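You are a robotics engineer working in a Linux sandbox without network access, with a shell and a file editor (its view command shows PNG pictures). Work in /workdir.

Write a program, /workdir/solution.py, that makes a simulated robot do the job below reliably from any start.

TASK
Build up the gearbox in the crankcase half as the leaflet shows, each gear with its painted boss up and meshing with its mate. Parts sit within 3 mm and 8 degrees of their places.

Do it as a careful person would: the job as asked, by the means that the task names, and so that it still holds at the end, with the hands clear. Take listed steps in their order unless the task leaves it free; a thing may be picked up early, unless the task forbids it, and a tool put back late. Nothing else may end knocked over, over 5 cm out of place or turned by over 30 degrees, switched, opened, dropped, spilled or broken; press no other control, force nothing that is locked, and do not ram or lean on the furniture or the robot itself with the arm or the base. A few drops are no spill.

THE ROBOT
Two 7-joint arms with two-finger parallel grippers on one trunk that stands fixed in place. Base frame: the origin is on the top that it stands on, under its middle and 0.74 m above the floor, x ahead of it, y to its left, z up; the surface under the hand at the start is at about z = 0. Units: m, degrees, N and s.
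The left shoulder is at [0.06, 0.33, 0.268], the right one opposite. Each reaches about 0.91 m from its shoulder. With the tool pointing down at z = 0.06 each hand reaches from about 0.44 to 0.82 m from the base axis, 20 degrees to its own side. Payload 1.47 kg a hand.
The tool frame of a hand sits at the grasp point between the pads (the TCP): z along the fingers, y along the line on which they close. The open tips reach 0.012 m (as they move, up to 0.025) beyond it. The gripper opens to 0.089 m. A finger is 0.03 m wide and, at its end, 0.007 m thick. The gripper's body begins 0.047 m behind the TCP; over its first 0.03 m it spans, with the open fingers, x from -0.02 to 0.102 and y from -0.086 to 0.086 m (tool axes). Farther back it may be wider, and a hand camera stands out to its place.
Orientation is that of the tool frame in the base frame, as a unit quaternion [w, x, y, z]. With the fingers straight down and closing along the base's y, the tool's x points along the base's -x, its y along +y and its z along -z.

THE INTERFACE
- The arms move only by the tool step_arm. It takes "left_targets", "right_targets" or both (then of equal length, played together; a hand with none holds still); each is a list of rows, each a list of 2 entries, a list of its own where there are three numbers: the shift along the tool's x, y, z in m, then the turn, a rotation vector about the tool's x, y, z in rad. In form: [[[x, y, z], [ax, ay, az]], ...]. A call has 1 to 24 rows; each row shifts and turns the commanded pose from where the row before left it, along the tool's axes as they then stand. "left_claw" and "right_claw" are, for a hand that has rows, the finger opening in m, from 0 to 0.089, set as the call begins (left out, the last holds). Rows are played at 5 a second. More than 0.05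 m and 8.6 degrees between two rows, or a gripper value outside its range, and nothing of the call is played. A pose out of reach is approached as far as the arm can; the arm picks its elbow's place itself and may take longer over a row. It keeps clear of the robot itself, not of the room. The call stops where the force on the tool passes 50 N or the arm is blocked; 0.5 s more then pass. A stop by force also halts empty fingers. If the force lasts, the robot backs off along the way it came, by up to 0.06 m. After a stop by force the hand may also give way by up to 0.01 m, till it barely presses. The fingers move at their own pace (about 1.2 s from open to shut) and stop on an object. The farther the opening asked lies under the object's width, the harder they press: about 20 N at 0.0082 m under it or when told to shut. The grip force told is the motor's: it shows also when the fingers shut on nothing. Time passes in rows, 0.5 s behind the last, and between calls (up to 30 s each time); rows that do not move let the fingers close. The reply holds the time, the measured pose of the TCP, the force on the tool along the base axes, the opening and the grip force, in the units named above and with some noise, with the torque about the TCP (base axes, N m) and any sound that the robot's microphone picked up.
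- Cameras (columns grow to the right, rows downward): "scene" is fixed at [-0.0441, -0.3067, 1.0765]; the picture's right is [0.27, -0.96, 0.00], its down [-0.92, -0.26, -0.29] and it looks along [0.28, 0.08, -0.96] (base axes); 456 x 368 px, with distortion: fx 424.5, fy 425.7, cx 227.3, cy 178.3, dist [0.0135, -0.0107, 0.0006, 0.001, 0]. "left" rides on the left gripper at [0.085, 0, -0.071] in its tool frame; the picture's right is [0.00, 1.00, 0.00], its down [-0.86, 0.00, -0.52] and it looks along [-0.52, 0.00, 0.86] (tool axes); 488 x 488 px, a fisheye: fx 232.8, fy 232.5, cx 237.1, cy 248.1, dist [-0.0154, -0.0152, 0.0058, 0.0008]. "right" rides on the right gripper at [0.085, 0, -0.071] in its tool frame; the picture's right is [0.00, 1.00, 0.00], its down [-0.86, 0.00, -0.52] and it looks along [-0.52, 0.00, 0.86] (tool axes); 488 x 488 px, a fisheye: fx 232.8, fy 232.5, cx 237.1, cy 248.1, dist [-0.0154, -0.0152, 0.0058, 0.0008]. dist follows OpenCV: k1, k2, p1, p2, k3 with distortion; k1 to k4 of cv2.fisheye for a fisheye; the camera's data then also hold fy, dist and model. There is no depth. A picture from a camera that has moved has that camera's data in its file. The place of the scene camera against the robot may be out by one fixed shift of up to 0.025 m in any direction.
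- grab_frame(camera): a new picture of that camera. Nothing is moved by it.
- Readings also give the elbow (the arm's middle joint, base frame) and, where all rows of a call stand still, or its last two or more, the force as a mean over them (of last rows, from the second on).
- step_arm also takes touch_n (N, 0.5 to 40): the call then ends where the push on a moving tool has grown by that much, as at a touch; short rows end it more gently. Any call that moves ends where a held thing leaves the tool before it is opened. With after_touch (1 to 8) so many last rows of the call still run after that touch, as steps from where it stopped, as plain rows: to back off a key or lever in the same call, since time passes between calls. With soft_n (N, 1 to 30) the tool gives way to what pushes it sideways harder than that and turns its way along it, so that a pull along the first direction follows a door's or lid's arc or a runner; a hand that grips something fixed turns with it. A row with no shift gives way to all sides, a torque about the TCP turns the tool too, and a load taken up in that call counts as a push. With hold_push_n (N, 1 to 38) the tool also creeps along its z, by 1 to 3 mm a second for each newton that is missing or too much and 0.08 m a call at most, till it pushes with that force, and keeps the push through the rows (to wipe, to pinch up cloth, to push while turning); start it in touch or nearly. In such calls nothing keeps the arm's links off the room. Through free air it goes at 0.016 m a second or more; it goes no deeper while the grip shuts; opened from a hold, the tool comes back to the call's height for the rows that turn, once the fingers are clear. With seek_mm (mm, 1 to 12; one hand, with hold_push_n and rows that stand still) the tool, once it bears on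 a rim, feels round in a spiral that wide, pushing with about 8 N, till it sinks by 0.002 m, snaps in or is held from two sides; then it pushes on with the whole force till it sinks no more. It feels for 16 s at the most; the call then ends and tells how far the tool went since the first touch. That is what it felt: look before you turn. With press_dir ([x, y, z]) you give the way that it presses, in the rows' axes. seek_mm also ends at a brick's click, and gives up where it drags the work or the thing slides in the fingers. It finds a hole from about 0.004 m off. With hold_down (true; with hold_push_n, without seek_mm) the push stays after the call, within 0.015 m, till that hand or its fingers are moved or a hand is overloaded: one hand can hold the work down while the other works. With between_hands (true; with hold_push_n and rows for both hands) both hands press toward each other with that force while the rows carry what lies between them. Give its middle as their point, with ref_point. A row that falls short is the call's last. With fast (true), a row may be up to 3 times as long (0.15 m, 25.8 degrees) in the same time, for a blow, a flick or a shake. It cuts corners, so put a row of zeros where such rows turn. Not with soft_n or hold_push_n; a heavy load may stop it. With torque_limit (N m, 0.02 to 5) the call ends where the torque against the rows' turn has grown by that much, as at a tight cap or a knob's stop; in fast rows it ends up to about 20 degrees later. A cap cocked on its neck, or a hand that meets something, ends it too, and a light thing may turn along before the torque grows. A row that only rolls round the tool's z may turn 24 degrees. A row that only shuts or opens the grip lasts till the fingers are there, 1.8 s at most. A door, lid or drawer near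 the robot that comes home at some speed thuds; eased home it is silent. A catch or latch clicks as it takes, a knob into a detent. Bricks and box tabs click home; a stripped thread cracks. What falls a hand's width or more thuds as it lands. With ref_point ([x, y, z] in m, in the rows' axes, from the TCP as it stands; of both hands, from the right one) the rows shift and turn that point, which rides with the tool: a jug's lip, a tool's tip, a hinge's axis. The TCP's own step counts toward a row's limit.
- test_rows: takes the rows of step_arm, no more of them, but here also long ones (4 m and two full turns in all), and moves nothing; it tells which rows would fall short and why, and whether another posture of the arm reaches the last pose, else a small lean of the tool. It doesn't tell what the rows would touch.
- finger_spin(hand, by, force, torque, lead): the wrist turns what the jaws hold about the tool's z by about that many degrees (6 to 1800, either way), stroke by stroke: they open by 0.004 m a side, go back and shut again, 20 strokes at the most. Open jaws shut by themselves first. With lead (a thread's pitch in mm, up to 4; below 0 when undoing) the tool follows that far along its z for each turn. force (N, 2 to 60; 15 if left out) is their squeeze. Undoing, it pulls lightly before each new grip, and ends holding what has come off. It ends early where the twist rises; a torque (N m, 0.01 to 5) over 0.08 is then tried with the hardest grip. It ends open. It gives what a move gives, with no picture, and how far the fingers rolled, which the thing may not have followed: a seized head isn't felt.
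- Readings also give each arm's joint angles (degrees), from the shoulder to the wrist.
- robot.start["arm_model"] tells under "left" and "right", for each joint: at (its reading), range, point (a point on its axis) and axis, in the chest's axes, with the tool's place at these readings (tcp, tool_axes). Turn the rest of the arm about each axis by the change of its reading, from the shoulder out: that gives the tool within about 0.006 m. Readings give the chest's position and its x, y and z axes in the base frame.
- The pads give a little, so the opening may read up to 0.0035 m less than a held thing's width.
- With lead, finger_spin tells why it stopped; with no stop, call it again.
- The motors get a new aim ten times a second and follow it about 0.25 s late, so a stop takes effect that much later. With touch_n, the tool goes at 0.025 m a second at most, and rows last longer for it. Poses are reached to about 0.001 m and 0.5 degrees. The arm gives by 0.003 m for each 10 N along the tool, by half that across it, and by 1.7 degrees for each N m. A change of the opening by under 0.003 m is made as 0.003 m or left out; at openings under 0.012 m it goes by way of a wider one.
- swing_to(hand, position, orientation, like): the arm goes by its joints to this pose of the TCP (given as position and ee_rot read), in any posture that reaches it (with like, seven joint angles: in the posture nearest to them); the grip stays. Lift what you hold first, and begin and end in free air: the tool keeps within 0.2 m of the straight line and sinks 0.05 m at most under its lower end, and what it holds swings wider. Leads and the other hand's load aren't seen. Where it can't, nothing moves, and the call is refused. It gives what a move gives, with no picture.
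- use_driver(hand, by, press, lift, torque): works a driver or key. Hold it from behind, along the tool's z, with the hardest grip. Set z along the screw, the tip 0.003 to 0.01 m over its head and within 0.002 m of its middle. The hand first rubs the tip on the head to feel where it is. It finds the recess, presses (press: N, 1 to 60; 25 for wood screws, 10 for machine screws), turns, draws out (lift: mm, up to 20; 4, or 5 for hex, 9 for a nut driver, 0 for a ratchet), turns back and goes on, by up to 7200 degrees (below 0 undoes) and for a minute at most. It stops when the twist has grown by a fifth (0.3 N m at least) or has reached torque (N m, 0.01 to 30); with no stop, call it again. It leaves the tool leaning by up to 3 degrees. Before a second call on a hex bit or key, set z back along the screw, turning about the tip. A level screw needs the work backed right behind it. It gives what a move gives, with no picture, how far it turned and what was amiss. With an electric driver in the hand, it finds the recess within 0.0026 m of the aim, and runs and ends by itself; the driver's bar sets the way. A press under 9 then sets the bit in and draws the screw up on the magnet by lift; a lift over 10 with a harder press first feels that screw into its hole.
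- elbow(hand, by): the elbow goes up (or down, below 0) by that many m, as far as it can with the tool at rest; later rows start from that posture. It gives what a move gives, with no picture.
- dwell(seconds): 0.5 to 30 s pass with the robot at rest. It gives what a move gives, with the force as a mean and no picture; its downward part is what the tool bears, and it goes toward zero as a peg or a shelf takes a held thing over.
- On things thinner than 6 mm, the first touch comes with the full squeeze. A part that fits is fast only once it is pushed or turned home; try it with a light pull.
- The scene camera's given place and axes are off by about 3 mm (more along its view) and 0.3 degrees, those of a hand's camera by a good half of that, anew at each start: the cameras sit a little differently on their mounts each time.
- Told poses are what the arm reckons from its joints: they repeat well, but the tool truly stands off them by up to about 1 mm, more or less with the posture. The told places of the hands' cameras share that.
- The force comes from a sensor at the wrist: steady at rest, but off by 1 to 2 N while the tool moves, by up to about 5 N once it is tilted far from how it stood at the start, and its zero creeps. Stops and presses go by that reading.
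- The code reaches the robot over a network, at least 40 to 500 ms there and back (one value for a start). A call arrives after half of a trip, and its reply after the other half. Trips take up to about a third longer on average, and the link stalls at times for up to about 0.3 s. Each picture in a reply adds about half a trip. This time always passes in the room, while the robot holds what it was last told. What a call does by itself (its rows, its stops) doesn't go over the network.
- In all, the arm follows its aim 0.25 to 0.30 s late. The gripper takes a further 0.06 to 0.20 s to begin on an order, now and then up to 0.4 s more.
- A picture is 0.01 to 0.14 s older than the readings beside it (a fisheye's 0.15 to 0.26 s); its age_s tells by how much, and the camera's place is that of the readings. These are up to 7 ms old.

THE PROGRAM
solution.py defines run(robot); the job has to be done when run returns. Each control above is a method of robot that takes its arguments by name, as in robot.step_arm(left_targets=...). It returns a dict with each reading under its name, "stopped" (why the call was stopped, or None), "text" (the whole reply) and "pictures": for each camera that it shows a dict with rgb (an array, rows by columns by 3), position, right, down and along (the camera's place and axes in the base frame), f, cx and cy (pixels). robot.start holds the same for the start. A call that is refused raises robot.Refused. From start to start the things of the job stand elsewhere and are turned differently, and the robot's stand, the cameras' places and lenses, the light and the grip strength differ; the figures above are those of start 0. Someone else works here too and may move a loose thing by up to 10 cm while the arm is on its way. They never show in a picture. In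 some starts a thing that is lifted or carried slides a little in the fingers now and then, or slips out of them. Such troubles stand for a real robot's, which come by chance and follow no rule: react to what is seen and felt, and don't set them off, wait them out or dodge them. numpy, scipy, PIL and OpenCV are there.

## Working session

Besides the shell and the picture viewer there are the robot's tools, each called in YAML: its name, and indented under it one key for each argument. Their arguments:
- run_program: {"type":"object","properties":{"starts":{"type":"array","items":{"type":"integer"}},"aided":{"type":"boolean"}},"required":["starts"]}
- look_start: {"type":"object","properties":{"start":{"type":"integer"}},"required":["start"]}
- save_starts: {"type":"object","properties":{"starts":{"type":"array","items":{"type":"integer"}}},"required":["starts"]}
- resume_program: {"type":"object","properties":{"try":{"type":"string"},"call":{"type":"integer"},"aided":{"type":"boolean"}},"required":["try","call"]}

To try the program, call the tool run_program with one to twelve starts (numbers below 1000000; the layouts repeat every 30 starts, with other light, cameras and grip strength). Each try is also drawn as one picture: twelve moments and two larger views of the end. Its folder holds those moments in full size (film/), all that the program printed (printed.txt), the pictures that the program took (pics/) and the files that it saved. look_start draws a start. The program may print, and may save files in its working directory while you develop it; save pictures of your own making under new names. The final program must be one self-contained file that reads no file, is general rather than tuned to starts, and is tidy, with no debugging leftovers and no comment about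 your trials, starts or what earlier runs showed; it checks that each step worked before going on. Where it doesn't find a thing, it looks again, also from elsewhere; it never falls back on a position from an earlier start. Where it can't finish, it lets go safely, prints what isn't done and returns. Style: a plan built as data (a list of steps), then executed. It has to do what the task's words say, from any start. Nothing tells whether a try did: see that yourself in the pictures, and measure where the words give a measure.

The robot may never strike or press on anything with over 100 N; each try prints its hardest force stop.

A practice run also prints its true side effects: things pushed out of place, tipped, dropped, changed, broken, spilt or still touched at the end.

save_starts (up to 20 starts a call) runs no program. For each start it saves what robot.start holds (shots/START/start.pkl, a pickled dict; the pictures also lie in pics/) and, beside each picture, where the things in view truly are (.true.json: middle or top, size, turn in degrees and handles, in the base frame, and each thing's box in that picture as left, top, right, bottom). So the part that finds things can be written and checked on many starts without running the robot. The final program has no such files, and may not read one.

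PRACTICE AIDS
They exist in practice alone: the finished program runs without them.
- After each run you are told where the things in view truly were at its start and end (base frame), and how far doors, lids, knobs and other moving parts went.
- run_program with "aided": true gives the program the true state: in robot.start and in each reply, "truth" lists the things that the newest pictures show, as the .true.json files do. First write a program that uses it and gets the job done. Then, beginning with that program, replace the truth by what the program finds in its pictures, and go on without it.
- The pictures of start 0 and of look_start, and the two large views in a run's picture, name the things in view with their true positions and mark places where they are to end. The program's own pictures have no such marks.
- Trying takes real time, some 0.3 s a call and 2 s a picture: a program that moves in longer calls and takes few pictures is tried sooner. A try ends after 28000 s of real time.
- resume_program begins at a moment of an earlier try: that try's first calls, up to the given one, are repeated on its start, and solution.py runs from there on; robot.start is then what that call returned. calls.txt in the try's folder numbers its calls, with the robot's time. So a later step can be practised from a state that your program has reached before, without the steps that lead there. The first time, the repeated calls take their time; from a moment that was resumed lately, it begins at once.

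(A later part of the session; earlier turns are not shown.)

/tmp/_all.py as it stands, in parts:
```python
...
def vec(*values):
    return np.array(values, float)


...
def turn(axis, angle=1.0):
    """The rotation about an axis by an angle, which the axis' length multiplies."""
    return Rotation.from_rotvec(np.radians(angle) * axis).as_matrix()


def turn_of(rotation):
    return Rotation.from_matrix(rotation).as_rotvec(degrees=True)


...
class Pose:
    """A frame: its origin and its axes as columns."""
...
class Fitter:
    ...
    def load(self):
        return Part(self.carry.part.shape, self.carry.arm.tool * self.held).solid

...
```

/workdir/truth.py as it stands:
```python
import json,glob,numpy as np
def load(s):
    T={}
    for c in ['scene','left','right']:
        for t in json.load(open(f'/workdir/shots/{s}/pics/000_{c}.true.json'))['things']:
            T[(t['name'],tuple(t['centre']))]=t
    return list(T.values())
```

```bash
cd /workdir; cat > _a.py <<'E'
from dv import *
start,log=pickle.load(open('runs/017_start13/log.pkl','rb'))[:2]
def tool(r,s):
    w,x,y,z=r[s+'_ee_rot'];return Pose(1000*vec(*r[s+'_position']),Rotation.from_quat([x,y,z,w]).as_matrix())
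cmd={s:tool(start,s) for s in('left','right')};print([k for k in log[1][2] if k!='pictures'])
for k,(n,kw,r) in enumerate(log[:135]):
    if n!='step_arm':continue
    s='left' if 'left_targets' in kw else 'right';c0=cmd[s]
    for a,b in kw[s+'_targets']:cmd[s]=cmd[s]*Pose(1000*vec(*a),turn(np.degrees(b)))
    m=tool(r,s);
    if k>48:print(k+1,s[0],len(kw[s+'_targets']),'step',(cmd[s].at-c0.at).round(1),'err',(m.at-cmd[s].at).round(1),turn_of(m.axes@cmd[s].axes.T).round(1),[a for a in kw if 'targets' not in a],(r['stopped'] or '').split(';')[-1][:90])
    if r['stopped'] or 'hold_push_n' in kw:cmd[s]=m
E
python _a.py | head -62
```

```text
['stopped', 'text', 'time_s', 'left_position', 'left_ee_rot', 'left_contact_force', 'left_moment', 'left_finger_gap', 'left_finger_force', 'left_joint angles', 'left_elbow', 'right_position', 'right_ee_rot', 'right_contact_force', 'right_moment', 'right_finger_gap', 'right_finger_force', 'right_joint angles', 'right_elbow', "left joints allow a turn about the tool's z of", 'chest position', 'chest axes']
50 r 7 step [-121.2   53.2  -44.8] err [-0.9  0.2  0.4] [-0.1  0.1 -0.2] [] 
51 r 1 step [0. 0. 0.] err [-0.7  0.1  0.5] [-0.1  0.1 -0.2] [] 
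53 r 16 step [  -0.7   -0.4 -119. ] err [-0.8 -0.2  0. ] [-0.1  0.1 -0. ] ['right_claw'] 
54 r 1 step [0. 0. 0.] err [-0.6 -0.3 -0.1] [ 0.   0.1 -0.2] [] 
56 r 2 step [ -0.7   0.6 -14.4] err [-0.3  0.3  0.2] [ 0.2  0.1 -0.2] [] 
57 r 1 step [-0.3 -0.6 -0.3] err [-0.  -0.2  0.4] [ 0.3  0.  -0.2] [] 
58 r 1 step [-0.3  0.4 -0.1] err [-0.6  0.2  0.7] [-0.1  0.1 -0.1] [] 
59 r 2 step [  0.6  -0.4 -10.8] err [-0.2  0.6  0.3] [-0.1  0.1 -0.1] ['touch_n'] 
60 r 1 step [-0.4 -0.4  0.4] err [0.1 0.2 0.1] [ 0.1  0.1 -0.1] ['touch_n'] 
61 r 1 step [-0.3  0.4  0.2] err [ 0.3 -0.3 -0.2] [ 0.1  0.1 -0.2] ['touch_n'] 
62 r 3 step [0. 0. 0.] err [-0.7 -0.1 -0.1] [ 0.3  0.1 -0.2] ['right_claw'] 
63 r 5 step [-0.1  0.1 25. ] err [-0.3  0.5  0.4] [ 0.3  0.1 -0.2] ['touch_n'] 
64 r 23 step [ 258.  -334.3   52.6] err [-1.2 -1.1 -0.5] [-0.2 -0.  -0.3] [] 
65 r 1 step [0. 0. 0.] err [-1.  -0.3 -0.6] [-0.2 -0.  -0.3] [] 
67 r 1 step [-0.1 30.1 -1.4] err [-1.2 -0.8 -0.7] [0.  0.2 0. ] [] 
68 r 2 step [  0.4   0.5 -16.1] err [-1.  -0.5 -0.1] [-0.  -0.2 -0.1] [] 
69 r 1 step [-0.2 -0.3 -0.6] err [-0.9 -0.3 -0.1] [ 0.2 -0.  -0.3] [] 
70 r 4 step [ -0.1  -0.2 -12.1] err [-0.3 -0.4  2.3] [-0.   0.3  0.1] ['touch_n']  the commanded pose now lies on the row's line, as far along as the tool got
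71 r 6 step [0. 0. 0.] err [ 0.3  0.3 -0.7] [0.2 0.  0.1] ['hold_push_n', 'press_dir'] 
72 r 3 step [0. 0. 0.] err [-0.1 -0.2  0. ] [-0.2 -0.  -0.1] ['right_claw'] 
73 r 2 step [ 0.1  0.  18.7] err [-1.1 -0.7 -6. ] [-0.2 -0.2 -0.1] [] 
74 r 1 step [ 0.1 -0.1 25. ] err [-1.3  0.2 -6.3] [-0.1 -0.1  0. ] [] 
75 r 1 step [0. 0. 0.] err [-1.   0.1 -6.4] [-0.2 -0.  -0.1] [] 
77 r 24 step [ -78.3 -377.5  210.9] err [-4.1  0.6 -5.4] [-0.3 -0.2 -0.6] [] 
79 l 24 step [  93.  -514.2    0.7] err [ 2.5  0.9 -0.4] [ 0.4 -0.2  0.4] [] 
80 l 13 step [-183.1 -168.1 -155.7] err [ 2.5  0.2 -1.1] [0.2 0.1 0.4] [] 
81 l 1 step [0. 0. 0.] err [ 2.7  0.5 -1.2] [0.2 0.1 0.4] [] 
83 l 16 step [  -0.7   -0.2 -105.5] err [ 3.3 -0.1 -0.6] [ 0.1 -0.   0.5] ['left_claw'] 
84 l 1 step [0. 0. 0.] err [ 2.5  0.6 -0.6] [ 0.1 -0.   0.5] [] 
86 l 2 step [  0.5  -0.  -15.6] err [ 2.8  0.4 -0.9] [-0.  -0.1  0.2] [] 
87 l 1 step [-0.3  0.2  0.3] err [ 3.   0.1 -1.1] [-0.1 -0.1  0.4] [] 
88 l 2 step [ -0.2   0.3 -10.3] err [ 2.4  0.6 -0.8] [-0.2 -0.2  0.5] ['touch_n'] 
89 l 1 step [ 0.6 -0.5 -0.3] err [ 3.  -0.1 -0.9] [0.  0.  0.4] ['touch_n'] 
90 l 1 step [-0.6  0.7  0.1] err [ 2.5 -0.1 -1.4] [0.2 0.2 0.3] ['touch_n'] 
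91 l 3 step [0. 0. 0.] err [ 2.9 -0.3 -1.1] [ 0.  -0.1  0.3] ['left_claw'] 
92 l 6 step [ 0.1  0.  25. ] err [ 2.5  0.2 -0.8] [ 0.  -0.1  0.3] ['touch_n'] 
93 l 12 step [166.2 -13.6  38.1] err [ 2.2  0.8 -0.9] [-0.1 -0.1  0.2] [] 
94 l 1 step [0. 0. 0.] err [ 2.2  0.9 -0.6] [-0.1 -0.1  0.2] [] 
96 l 1 step [  0.7 -29.1   0.3] err [ 2.6  0.7 -1. ] [-0.  -0.1  0.2] [] 
97 l 2 step [ -0.4   0.2 -15.5] err [ 3.   1.  -0.8] [ 0.1 -0.2  0.2] [] 
98 l 1 step [-0.3 -0.2 -0.2] err [ 3.4  1.1 -0.2] [ 0.2 -0.2  0.2] [] 
99 l 1 step [-0.3 -0.1 -0.6] err [ 2.2  0.7 -0.1] [ 0.3 -0.2  0.2] [] 
100 l 4 step [  1.1   0.3 -12.2] err [2.8 0.1 2.2] [ 0.2 -0.2  0.2] ['touch_n']  the commanded pose now lies on the row's line, as far along as the tool got
101 l 6 step [0. 0. 0.] err [ 0.3 -0.3 -0.7] [-0.3 -0.  -0.1] ['hold_push_n', 'press_dir'] 
102 l 3 step [0. 0. 0.] err [-0.2  0.2  0. ] [0. 0. 0.] ['left_claw'] 
103 l 2 step [ 0.   0.2 18.4] err [-0.1  1.6 -8.9] [0. 0. 0.] [] 
104 l 1 step [ 0.  0. 25.] err [ 0.2  1.1 -8.8] [ 0.2  0.1 -0. ] [] 
105 l 1 step [0. 0. 0.] err [ 0.2  1.2 -9.2] [ 0.2  0.1 -0. ] [] 
107 l 24 step [138.  463.9 212.9] err [-0.5  0.1 -7.8] [-0.2  0.3  0.1] [] 
108 l 18 step [-218.4  261.    -1.4] err [-1.4 -0.4 -6.7] [0.1 0.2 0.3] [] 
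110 r 24 step [161.5 499.1   2.5] err [-0.8 -0.2 -8.2] [-0.5 -0.2 -0.6] [] 
111 r 6 step [ -27.    56.5 -104.9] err [-0.7 -1.  -9. ] [-0.3 -0.1 -0.3] [] 
112 r 1 step [0. 0. 0.] err [-0.5 -1.  -8.6] [-0.2 -0.2 -0.3] [] 
114 r 15 step [  2.   -0.1 -63.3] err [ 0.4 -1.1 -9. ] [-0.2 -0.2 -0.4] ['right_claw'] 
115 r 1 step [0. 0. 0.] err [ 0.4 -1.  -8.7] [-0.2 -0.2 -0.3] [] 
117 r 2 step [ -0.9   0.9 -14.9] err [ 0.5 -1.3 -8.5] [-0.2 -0.2 -0.2] [] 
118 r 4 step [ -0.3   0.4 -36.8] err [ 0.7 -1.6 -9.2] [-0.2 -0.2 -0.2] ['touch_n'] 
119 r 1 step [-0.   0.1  0.8] err [ 0.8 -1.1 -8.2] [-0.2 -0.2 -0.1] ['touch_n'] 
120 r 1 step [-0.1 -0.5 -1. ] err [ 0.6 -1.4 -8.7] [-0.2 -0.2 -0.1] ['touch_n'] 
121 r 3 step [0. 0. 0.] err [ 0.6 -1.3 -8.5] [-0.2 -0.2 -0.1] ['right_claw'] 
122 r 5 step [ 0.1 -0.1 25. ] err [ 0.6 -1.7 -8.6] [-0.2 -0.2 -0.1] ['touch_n'] 
```

```bash
cd /workdir; ls; wc -l src/*; cat build.sh; cat src/00_head.py src/05_hand.py
```

```text
__pycache__
_a.py
ba.py
ba1.py
bk.sh
build.sh
cal.pkl
cam.py
d3.py
dev_collect.py
devlib.py
dv.py
find.pkl
loc.pkl
mont.py
old
pics
rp.py
runs
shots
solution.py
src
start0
t24.pkl
t_c.py
t_case.py
t_col.py
t_dim.py
t_find.py
t_find_show.py
t_fix.py
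t_fix2.py
t_fix3.py
t_h.py
t_lay.py
t_loc.py
t_ov.py
t_plan.py
t_rank.py
t_terms.py
truth.py
v
x_phys.py
x_phys2.py
x_phys3.py
x_trace.py
  131 src/00_head.py
   28 src/05_hand.py
   87 src/10_view.py
   85 src/20_fit.py
  105 src/25_case.py
  129 src/30_shapes.py
   89 src/32_room.py
  116 src/34_sight.py
  207 src/35_find.py
  113 src/40_arm.py
  121 src/50_grips.py
   51 src/60_plan.py
  423 src/70_job.py
 1685 total
#!/bin/bash
cd /workdir; cat src/*.py "$@" > solution.py; python -m py_compile solution.py
"""Builds up the gearbox in the crankcase half, step by step as the leaflet shows.

Lengths are in mm and angles in degrees; places are in the robot's base frame unless said otherwise.
"""
import copy
import itertools
from collections import Counter
from dataclasses import dataclass, field, replace
from functools import cache, cached_property

import cv2
import numpy as np
from scipy import ndimage
from scipy.spatial.transform import Rotation

EAST, NORTH, UP = np.eye(3)


class Setback(Exception):
    """A step went wrong in a way that another attempt may mend."""


# ---------------------------------------------------------------- geometry

def vec(*values):
    return np.array(values, float)


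def norm(v):
    return np.sqrt(np.einsum("...i,...i", v, v))


def unit(v):
    return v / (norm(v)[..., None] + 1e-12)


def wrap(angle):
    return (angle + 180) % 360 - 180


def azimuth(v):
    return np.degrees(np.arctan2(v[1], v[0]))


def heading(angle):
    return np.stack([np.cos(np.radians(angle)), np.sin(np.radians(angle)), 0 * angle], -1)


def between(a, b):
    return np.degrees(np.arccos(np.clip(a @ b, -1, 1)))


def turn(axis, angle=1.0):
    """The rotation about an axis by an angle, which the axis' length multiplies."""
    return Rotation.from_rotvec(np.radians(angle) * axis).as_matrix()


def turn_of(rotation):
    return Rotation.from_matrix(rotation).as_rotvec(degrees=True)


def swing(a, b):
    """The least rotation that takes one direction into another."""
    across = np.cross(a, b)
    if norm(across) < 1e-9:
        across = np.cross(a, EAST if abs(a[0]) < 0.9 else NORTH)
    return turn(unit(across), between(a, b))


def box_distance(points, low, high):
    beyond = np.maximum(low - points, points - high)
    return norm(np.maximum(beyond, 0)) + np.minimum(beyond.max(-1), 0)


def outline_distance(points, outline):
    """How far points lie outside an outline that runs clockwise, seen from above."""
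    flat, sides = points[..., None, :2] - outline, np.roll(outline, -1, 0) - outline
    share = np.clip((flat * sides).sum(-1) / (sides ** 2).sum(-1), 0, 1)
    across = flat - share[..., None] * sides
    nearest = norm(across).argmin(-1)[..., None]
    outward = across[..., 1] * sides[:, 0] - across[..., 0] * sides[:, 1]
    return np.take_along_axis(norm(across) * np.sign(outward), nearest, -1)[..., 0]


def corners_of(low, high):
    return np.array(list(itertools.product(*zip(low, high))))


@dataclass(eq=False)
class Pose:
    """A frame: its origin and its axes as columns."""
    at: np.ndarray
    axes: np.ndarray = field(default_factory=lambda: np.eye(3))

    @property
    def axis(self):
        return self.axes[:, 2]

    def __call__(self, points):
        return points @ self.axes.T + self.at

    def __mul__(self, other):
        return Pose(self(other.at), self.axes @ other.axes)

    def local(self, points):
        return (points - self.at) @ self.axes

    def inverse(self):
        return Pose(-self.at @ self.axes, self.axes.T)

    def shifted(self, by):
        return Pose(self.at + by, self.axes)

    def turned(self, rotation, about):
        return Pose(about + rotation @ (self.at - about), rotation @ self.axes)

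    def along(self, height):
        return self.at + height * self.axis


def upright_tool(at, camera_side):
    """The tool pointing down, with its camera standing out toward an azimuth."""
    return Pose(np.asarray(at, float), turn(UP, camera_side) @ np.diag([1.0, -1.0, -1.0]))


def lean_and_side(axes):
    """Splits a tool's orientation into its lean (a rotation vector) and its camera's azimuth."""
    lean = swing(-UP, axes[:, 2])
    return turn_of(lean), azimuth(lean.T @ axes[:, 0])




# ---------------------------------------------------------------- the gripper's shape

WIDE_OPEN = 89.0
CAMERA_BOXES = 2


def tip_reach(opening):
    """How far the finger tips stand beyond the TCP: they swing on links."""
    return np.sqrt(55 ** 2 - (opening / 2 - 9) ** 2) - 29.7


def hand_boxes(opening):
    """The gripper as boxes in the tool's frame: the fingers first, the camera and its bracket last."""
    half, tip = opening / 2, tip_reach(opening)
    finger = [((-15, half, tip - 12), (15, half + 7.5, tip)),
              ((-15, half, tip - 45), (15, half + 13, tip - 12)),
              ((-9, half + 3, tip - 68), (9, half + 35, tip - 42)),
              ((-9, 20, -100), (9, max(64, half + 43), tip - 60))]
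    boxes = [box for (x0, y0, z0), (x1, y1, z1) in finger
             for box in (((x0, y0, z0), (x1, y1, z1)), ((x0, -y1, z0), (x1, -y0, z1)))]
    boxes += [((-21, -52, -80), (30, 52, -47)),
              ((-40, -52, -230), (40, 52, -80)),
              ((-60, -15, -127), (-30, 15, -78)),
              ((35, -12, -125), (90, 12, -90)),
              ((70, -14, -104), (108, 14, -62))]
    return np.array(boxes, float)
```

```bash
cd /workdir; cat src/10_view.py src/20_fit.py src/25_case.py
```

```text
# ---------------------------------------------------------------- cameras

CAMERA_IN_TOOL = vec(85, 0, -70.5)

# Each tint covers a stretch of the plane of log(red / green) and log(blue / green). The last two are background.
GREY, RED, YELLOW, BLUE, ORANGE, BACKGROUND = range(6)
TINT_STRETCHES = np.array([((0, 0.06), (0.05, -0.05)), ((0.42, -0.03), (1.2, -0.1)), ((0.1, -0.46), (0.2, -1.5)),
                           ((-0.07, 0.28), (-0.6, 0.75)), ((0.26, -0.12), (0.55, -0.42)),
                           ((0.17, -0.24), (0.26, -0.32)), ((-0.16, -0.11), (-0.35, -0.2))], np.float32)
TINT_WIDTHS = np.float32([0.08, 0.06, 0.06, 0.06, 0.04, 0.035, 0.035])
# How much each tint seen (columns) speaks for the one expected (rows). Bare steel may mirror wood or brass.
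TINT_SUPPORT = np.float32([(1, -1, -0.4, -1, 0.2, 0.2), (0, 1, -1, -1, 0.5, 0), (0, -1, 1, -1, 0, 0.1),
                           (0, -1, -1, 1, -1, 0), (0, 0.5, -0.5, -1, 1, 0.1), (0, 0, 0, 0, 0.2, 1)])


class View:
    """A picture of a hand's fisheye camera, with the place from which it was taken."""

    def __init__(self, picture, tool, gap):
        self.smooth = cv2.GaussianBlur(np.asarray(picture["rgb"])[..., :3].astype(np.float32), (0, 0), 0.6)
        axes = np.array([picture["right"], picture["down"], picture["along"]], float).T
        self.told = Pose(1000 * np.array(picture["position"], float), Rotation.from_matrix(axes).as_matrix())
        self.pose = self.told
        self.focal = vec(picture["f"], picture["fy"])
        self.centre = vec(picture["cx"], picture["cy"])
        self.lens = [float(k) for k in picture["dist"]]
        self.tool = tool
        self.gap = gap
        self.free = self.free_pixels()

    def free_pixels(self):
        """Where the picture shows the room rather than the lens' rim or the hand itself."""
        free = np.zeros(self.smooth.shape[:2], np.uint8)
        cv2.circle(free, tuple(self.centre.astype(int).tolist()), int(1.07 * self.focal[0]), 1, -1)
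        for low, high in hand_boxes(self.gap)[:-CAMERA_BOXES]:
            corners = self.tool(corners_of(low, high))
            cv2.fillConvexPoly(free, cv2.convexHull(self.project(corners).astype(np.int32)), 0)
        return cv2.erode(free, np.ones((3, 3), np.uint8), borderValue=0) > 0

    @cached_property
    def tints(self):
        """For each pixel, how likely it is to be of each tint."""
        logs = np.log(self.smooth + 4)
        chroma = (logs[..., ::2] - logs[..., 1:2])[..., None, :] - TINT_STRETCHES[:, 0]
        run = TINT_STRETCHES[:, 1] - TINT_STRETCHES[:, 0]
        share = np.clip((chroma * run).sum(-1) / (run ** 2).sum(-1), 0, 1)
        likeness = (1 + (norm(chroma - share[..., None] * run) / TINT_WIDTHS) ** 2) ** -2
        likeness[..., BACKGROUND] += likeness[..., -1]
        return likeness[..., :-1] / likeness[..., :-1].sum(-1, keepdims=True)

    @cached_property
    def grain(self):
        """For each pixel, the doubled angle across its edge, as a vector that is the longer the clearer the edge."""
        down, right = np.gradient(np.sqrt(self.smooth), axis=(0, 1))
        doubled = np.stack([(right ** 2 - down ** 2).mean(2), (2 * right * down).mean(2)], -1)
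        energy = (right ** 2 + down ** 2).mean(2)
        return doubled / (0.6 * energy + 0.4 * cv2.dilate(energy, np.ones((5, 5), np.uint8)) + 0.02)[..., None]

    @cached_property
    def broad_grain(self):
        return 1.4 * cv2.GaussianBlur(self.grain, (0, 0), 2)

    def cells(self, pixels):
        """The rows and columns of the nearest pixels."""
        whole = np.clip(pixels + 0.5, 0, len(self.free) - 1).astype(np.intp)
        return whole[..., 1], whole[..., 0]

    def shows(self, pixels):
        return self.free[self.cells(pixels)]

    def mounted(self, mount, white=1):
        """This view corrected for a colour cast and a mount: shift and turn in its own axes, shift in the base's."""
        view = copy.copy(self)
        view.smooth = self.smooth / np.float32(white)
        view.pose = (self.told * Pose(mount[:3], turn(mount[3:6]))).shifted(mount[6:])
        return view

    def stretch(self, angle):
        square = angle * angle
        k1, k2, k3, k4 = self.lens
        return 1 + square * (k1 + square * (k2 + square * (k3 + square * k4)))

    def project(self, points):
        local = self.pose.local(points)
        off_axis = np.hypot(local[..., 0], local[..., 1]) + 1e-9
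        angle = np.minimum(np.arctan2(off_axis, local[..., 2]), 1.5)
        return self.centre + self.focal * local[..., :2] * (angle * self.stretch(angle) / off_axis)[..., None]


# ---------------------------------------------------------------- fitting edges

@dataclass(eq=False)
class Edges:
    """Points on edges, with the edges' directions. Polarity is 1 where the left side is the brighter, 0 if unknown."""
    points: np.ndarray
    tangents: np.ndarray
    polarity: np.ndarray

    def placed(self, pose):
        return Edges(pose(self.points), self.tangents @ pose.axes.T, self.polarity)

    def only(self, kept):
        return Edges(self.points[kept], self.tangents[kept], self.polarity[kept])


def joined(pieces):
    return Edges(*(np.concatenate([getattr(piece, name) for piece in pieces])
                   for name in ("points", "tangents", "polarity")))


def arc(centre, radius, polarity=0, first=0, last=360, pitch=2.0):
    count = max(6, int(np.radians(last - first) * radius / pitch))
    angles = np.radians(first + (last - first) * (np.arange(count) + 0.5) / count)
    outward = np.stack([np.cos(angles), np.sin(angles), 0 * angles], 1)
    return Edges(centre + radius * outward, np.cross(UP, outward), np.full(count, polarity))


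def line(a, b, polarity=0, pitch=2.0):
    count = max(1, int(norm(b - a) / pitch))
    share = (np.arange(count)[:, None] + 0.5) / count
    return Edges(a + share * (b - a), np.tile(unit(b - a), (count, 1)), np.full(count, polarity))


def polygon(corners, polarity=0, pitch=2.0):
    return joined([line(a, b, polarity, pitch) for a, b in zip(corners, np.roll(corners, -1, 0))])


def sample(image, pixels):
    """An image's values at an array of pixel places of any shape."""
    flat = pixels.reshape(-1, 2).astype(np.float32)
    padded = np.zeros((len(flat) // 512 + 1, 512, 2), np.float32)
    padded.reshape(-1, 2)[:len(flat)] = flat
    values = cv2.remap(image, padded, None, cv2.INTER_LINEAR)
    return values.reshape(-1, *image.shape[2:])[:len(flat)].reshape(pixels.shape[:-1] + image.shape[2:])


def seek_edges(view, edges, reach):
    """Seeks each edge in the picture, within a reach in pixels.

    Gives how far off it is found, how fast a shift of its point would make up for that, and how clear it is.
    """
    pixels = view.project(edges.points)
    along = unit(view.project(edges.points + 0.1 * edges.tangents) - pixels)
    across = np.stack([along[:, 1], -along[:, 0]], 1)
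    steps = np.arange(-reach - 0.75, reach + 0.76, 0.25)
    track = pixels[:, None] + steps[:, None] * across[:, None]
    profile = sum(sample(view.smooth, track + side * along[:, None]) for side in (-1, 0, 1)) / 3
    rise, steps = profile[:, 4:] - profile[:, :-4], steps[2:-2]
    polarity = edges.polarity[:, None]
    strength = np.where(polarity == 0, norm(rise) / np.sqrt(3), np.maximum(rise.mean(2) * polarity, 0))
    before, here, after = strength[:, :-2], strength[:, 1:-1], strength[:, 2:]
    merit = np.sqrt(here) * ((here >= before) & (here > after)) * np.exp(-0.5 * (steps[1:-1] / reach) ** 2)
    best = np.arange(len(pixels)), merit.argmax(1)
    before, here, after = before[best], here[best], after[best]
    offset = steps[1:-1][best[1]] + 0.25 * np.clip(0.5 * (before - after) / (before - 2 * here + after - 1e-9), -1, 1)
    clearness = np.clip((here - 2) / 8, 0, 1) * (merit[best] > 0) * view.shows(pixels)
    slope = np.stack([((view.project(edges.points + 0.1 * axis) - pixels) * across).sum(1) for axis in np.eye(3)], 1)
    return offset, 10 * slope, clearness


def robust_step(slopes, offsets, weights, reach, stiffness, strain):
    """The change of the unknowns that best makes up the offsets, against springs that are strained already."""
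    step = np.zeros(slopes.shape[1])
    for softness in (2, 1, 1, 1):
        weighted = slopes.T * (weights / (1 + (4 * (offsets - slopes @ step) / (reach * softness)) ** 2))
        step = np.linalg.solve(weighted @ slopes + stiffness, weighted @ offsets - stiffness @ strain)
    return step


def rigid_slopes(slope, points, about):
    """Slopes by a body's shift and by its turn about a point."""
    return np.hstack([slope, np.radians(np.cross(points - about, slope))])


# ---------------------------------------------------------------- the crankcase half
# Its frame stands on the bench's surface under the main shaft's seat; the lay shaft's seat lies toward -y.

MAIN_SEAT, LAY_SEAT = vec(0, 0, 56), vec(0, -42, 56)
DRUM_BOSS, KICK_BOSS = vec(60, -18.2, 56), vec(-12, -100.2, 56)
NEAR_LUG, FAR_LUG = vec(-74.4, -108.5, 58), vec(74.2, 87.6, 58)
SLOT = vec(-56, -7, 50)
CRANK_BOSS = vec(-4, 76, 48)
BOLT_LUGS = [vec(x, y, 58) for x, y in ((91.5, 27.35), (93.5, -66.6), (36.5, -129.1), (-58.1, -121.7),
                                        (-85.5, -3.5), (-64.5, 109.4), (11.6, 132.3))]
RIM = np.array([(100, -22), (98, -50), (91, -72), (62, -106), (30, -131), (0, -136), (-30, -133), (-58, -120),
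                (-73, -90), (-80, -50), (-83, 0), (-81, 60), (-75, 90), (-62, 110), (-30, 124), (10, 130), (38, 126),
                (56, 113), (66, 88), (68, 62), (75, 42), (89, 26), (97, 5)], float)
RIM_TOP, WALL, CASE_FLOOR = 58, 6, 30
CASE_POSTS = ([(MAIN_SEAT, 25), (LAY_SEAT, 25), (DRUM_BOSS, 14), (KICK_BOSS, 14), (CRANK_BOSS, 34),
               (NEAR_LUG, 10.6), (FAR_LUG, 10.6)] + [(lug, 7) for lug in BOLT_LUGS])

# As (x, x, y, y, top): the board that the case is fixed on, with the shafts' rack, the washers' rail and the holders
# of the strainer and of the dowels; then the case's stand, the web between its seats and the strainer's pocket.
WOODEN_BLOCKS = [(-180.5, 129, -412, 387, 12), (74, 110.5, 162.5, 363, 35), (-75, -67, 165, 280, 20),
                 (-136, -114, -256, -198, 22), (-138, -114, -367, -287, 20)]
CASE_BLOCKS = [(-75, 75, -134, 111, 20), (-25, 25, -42, 0, 56), (-63, -49, -34, 20, 50)]


def tub_distance(points):
    flat = np.stack([outline_distance(points, RIM), points[..., 2]], -1)
    return np.minimum(box_distance(flat, vec(-WALL, 0), vec(0, RIM_TOP)),
                      box_distance(flat, vec(-999, 0), vec(0, CASE_FLOOR)))


def rectangle(centre, half_x, half_y):
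    return centre + np.array([(1, 1, 0), (-1, 1, 0), (-1, -1, 0), (1, -1, 0)]) * (half_x, half_y, 0)


def case_edges():
    """The edges of the machined faces, which are brighter than what lies round them."""
    pieces = [arc(MAIN_SEAT, 25, 1, 0, 180), arc(LAY_SEAT, 25, 1, 180, 360),
              line(LAY_SEAT + 25 * EAST, MAIN_SEAT + 25 * EAST, 1),
              line(MAIN_SEAT - 25 * EAST, LAY_SEAT - 25 * EAST, 1),
              polygon(rectangle(SLOT, 7.1, 27.1), 1), polygon(rectangle(SLOT, 2.7, 22.3), -1),
              arc(CRANK_BOSS, 34, 1)]
    for seat in MAIN_SEAT, LAY_SEAT:
        pieces += [arc(seat, 17.7, -1), arc(seat - 6 * UP, 7.5, -1)]
    for boss, bore in (DRUM_BOSS, 6.4), (KICK_BOSS, 7.4):
        pieces += [arc(boss, 14, 1), arc(boss, bore, -1)]
    for lug, radius, bore in [(NEAR_LUG, 10.6, 5.3), (FAR_LUG, 10.6, 5.3)] + [(lug, 7, 2.4) for lug in BOLT_LUGS]:
        outward = azimuth(lug * (2, 1, 0))
        pieces += [arc(lug, radius, 1, outward - 80, outward + 80), arc(lug, bore, -1)]
    return joined(pieces)


CASE_EDGES = case_edges()


def spot_case(views):
    """Tries the case's edges at every place and turn in front of the robot, on level copies of the pictures."""
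    pitch, half = 2.0, 75
    grid = np.stack(np.meshgrid(np.arange(0, 700, pitch), np.arange(-650, 650, pitch), [57.0], indexing="ij"), -1)[:, :, 0]
    slope = 0
    for view in views:
        pixels = view.project(grid)
        level = cv2.GaussianBlur(sample(view.smooth.mean(2), pixels), (0, 0), 1)
        rise = np.stack(np.gradient(level), -1)
        slope = slope + rise / (norm(rise)[..., None] + 3) * view.shows(pixels)[..., None]
    slope = cv2.GaussianBlur(slope.astype(np.float32), (0, 0), 0.7)
    found = []
    for angle in range(0, 360, 2):
        edges = CASE_EDGES.placed(Pose(np.zeros(3), turn(UP, angle)))
        pattern = np.zeros((2 * half + 1, 2 * half + 1, 2), np.float32)
        cells = tuple(np.round(edges.points[:, :2] / pitch + half).astype(int).T)
        pattern[cells] = np.cross(UP, edges.tangents)[:, :2] * edges.polarity[:, None]
        match = cv2.matchTemplate(slope, pattern, cv2.TM_CCORR)
        row, column = np.unravel_index(match.argmax(), match.shape)
        found.append((match.max() / len(edges.points), angle, row + half, column + half))
    score, angle, row, column = max(found)
    return Pose(grid[row, column] * (1, 1, 0), turn(UP, angle)), score


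def fit_case(case, views, mount, mount_spread, reaches=(5, 3, 2, 1.5, 1.5)):
    """Fits the case's pose and a camera's mount to pictures. Also gives the share of the edges that agree."""
    stiffness = np.diag(np.concatenate([vec(20, 20, 0.01, 0.001, 0.001, 20), np.repeat(mount_spread, 3)]) ** -2)
    given, mount = mount, mount.copy()
    for reach in reaches:
        edges, rows = CASE_EDGES.placed(case), []
        for view in views:
            view = view.mounted(mount)
            offset, slope, clearness = seek_edges(view, edges, reach)
            by_camera = -rigid_slopes(slope, edges.points, view.pose.at).reshape(-1, 3) @ view.pose.axes
            rows.append((np.hstack([rigid_slopes(slope, edges.points, case.at), by_camera.reshape(-1, 6)]),
                         offset, clearness))
        slopes, offsets, weights = map(np.concatenate, zip(*rows))
        step = robust_step(slopes, offsets, weights, reach, stiffness, np.concatenate([np.zeros(6), (mount - given)[:6]]))
        case = Pose(case.at + step[:3] * (1, 1, 0), turn(UP, step[5]) @ case.axes)
        mount[:6] += step[6:]
    return case, mount, np.mean(weights * (abs(offsets) < 0.6))


def white_of(case, views):
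    """A camera's colour cast, from the case's bare faces."""
    faces = case(joined([arc(MAIN_SEAT, 21.5, 0, 0, 180), arc(LAY_SEAT, 21.5, 0, 180, 360),
                         arc(DRUM_BOSS, 10), arc(KICK_BOSS, 10.5)]).points)
    colour = np.median(np.concatenate([sample(view.smooth, view.project(faces)) for view in views]), 0)
    return colour / colour.mean()
```

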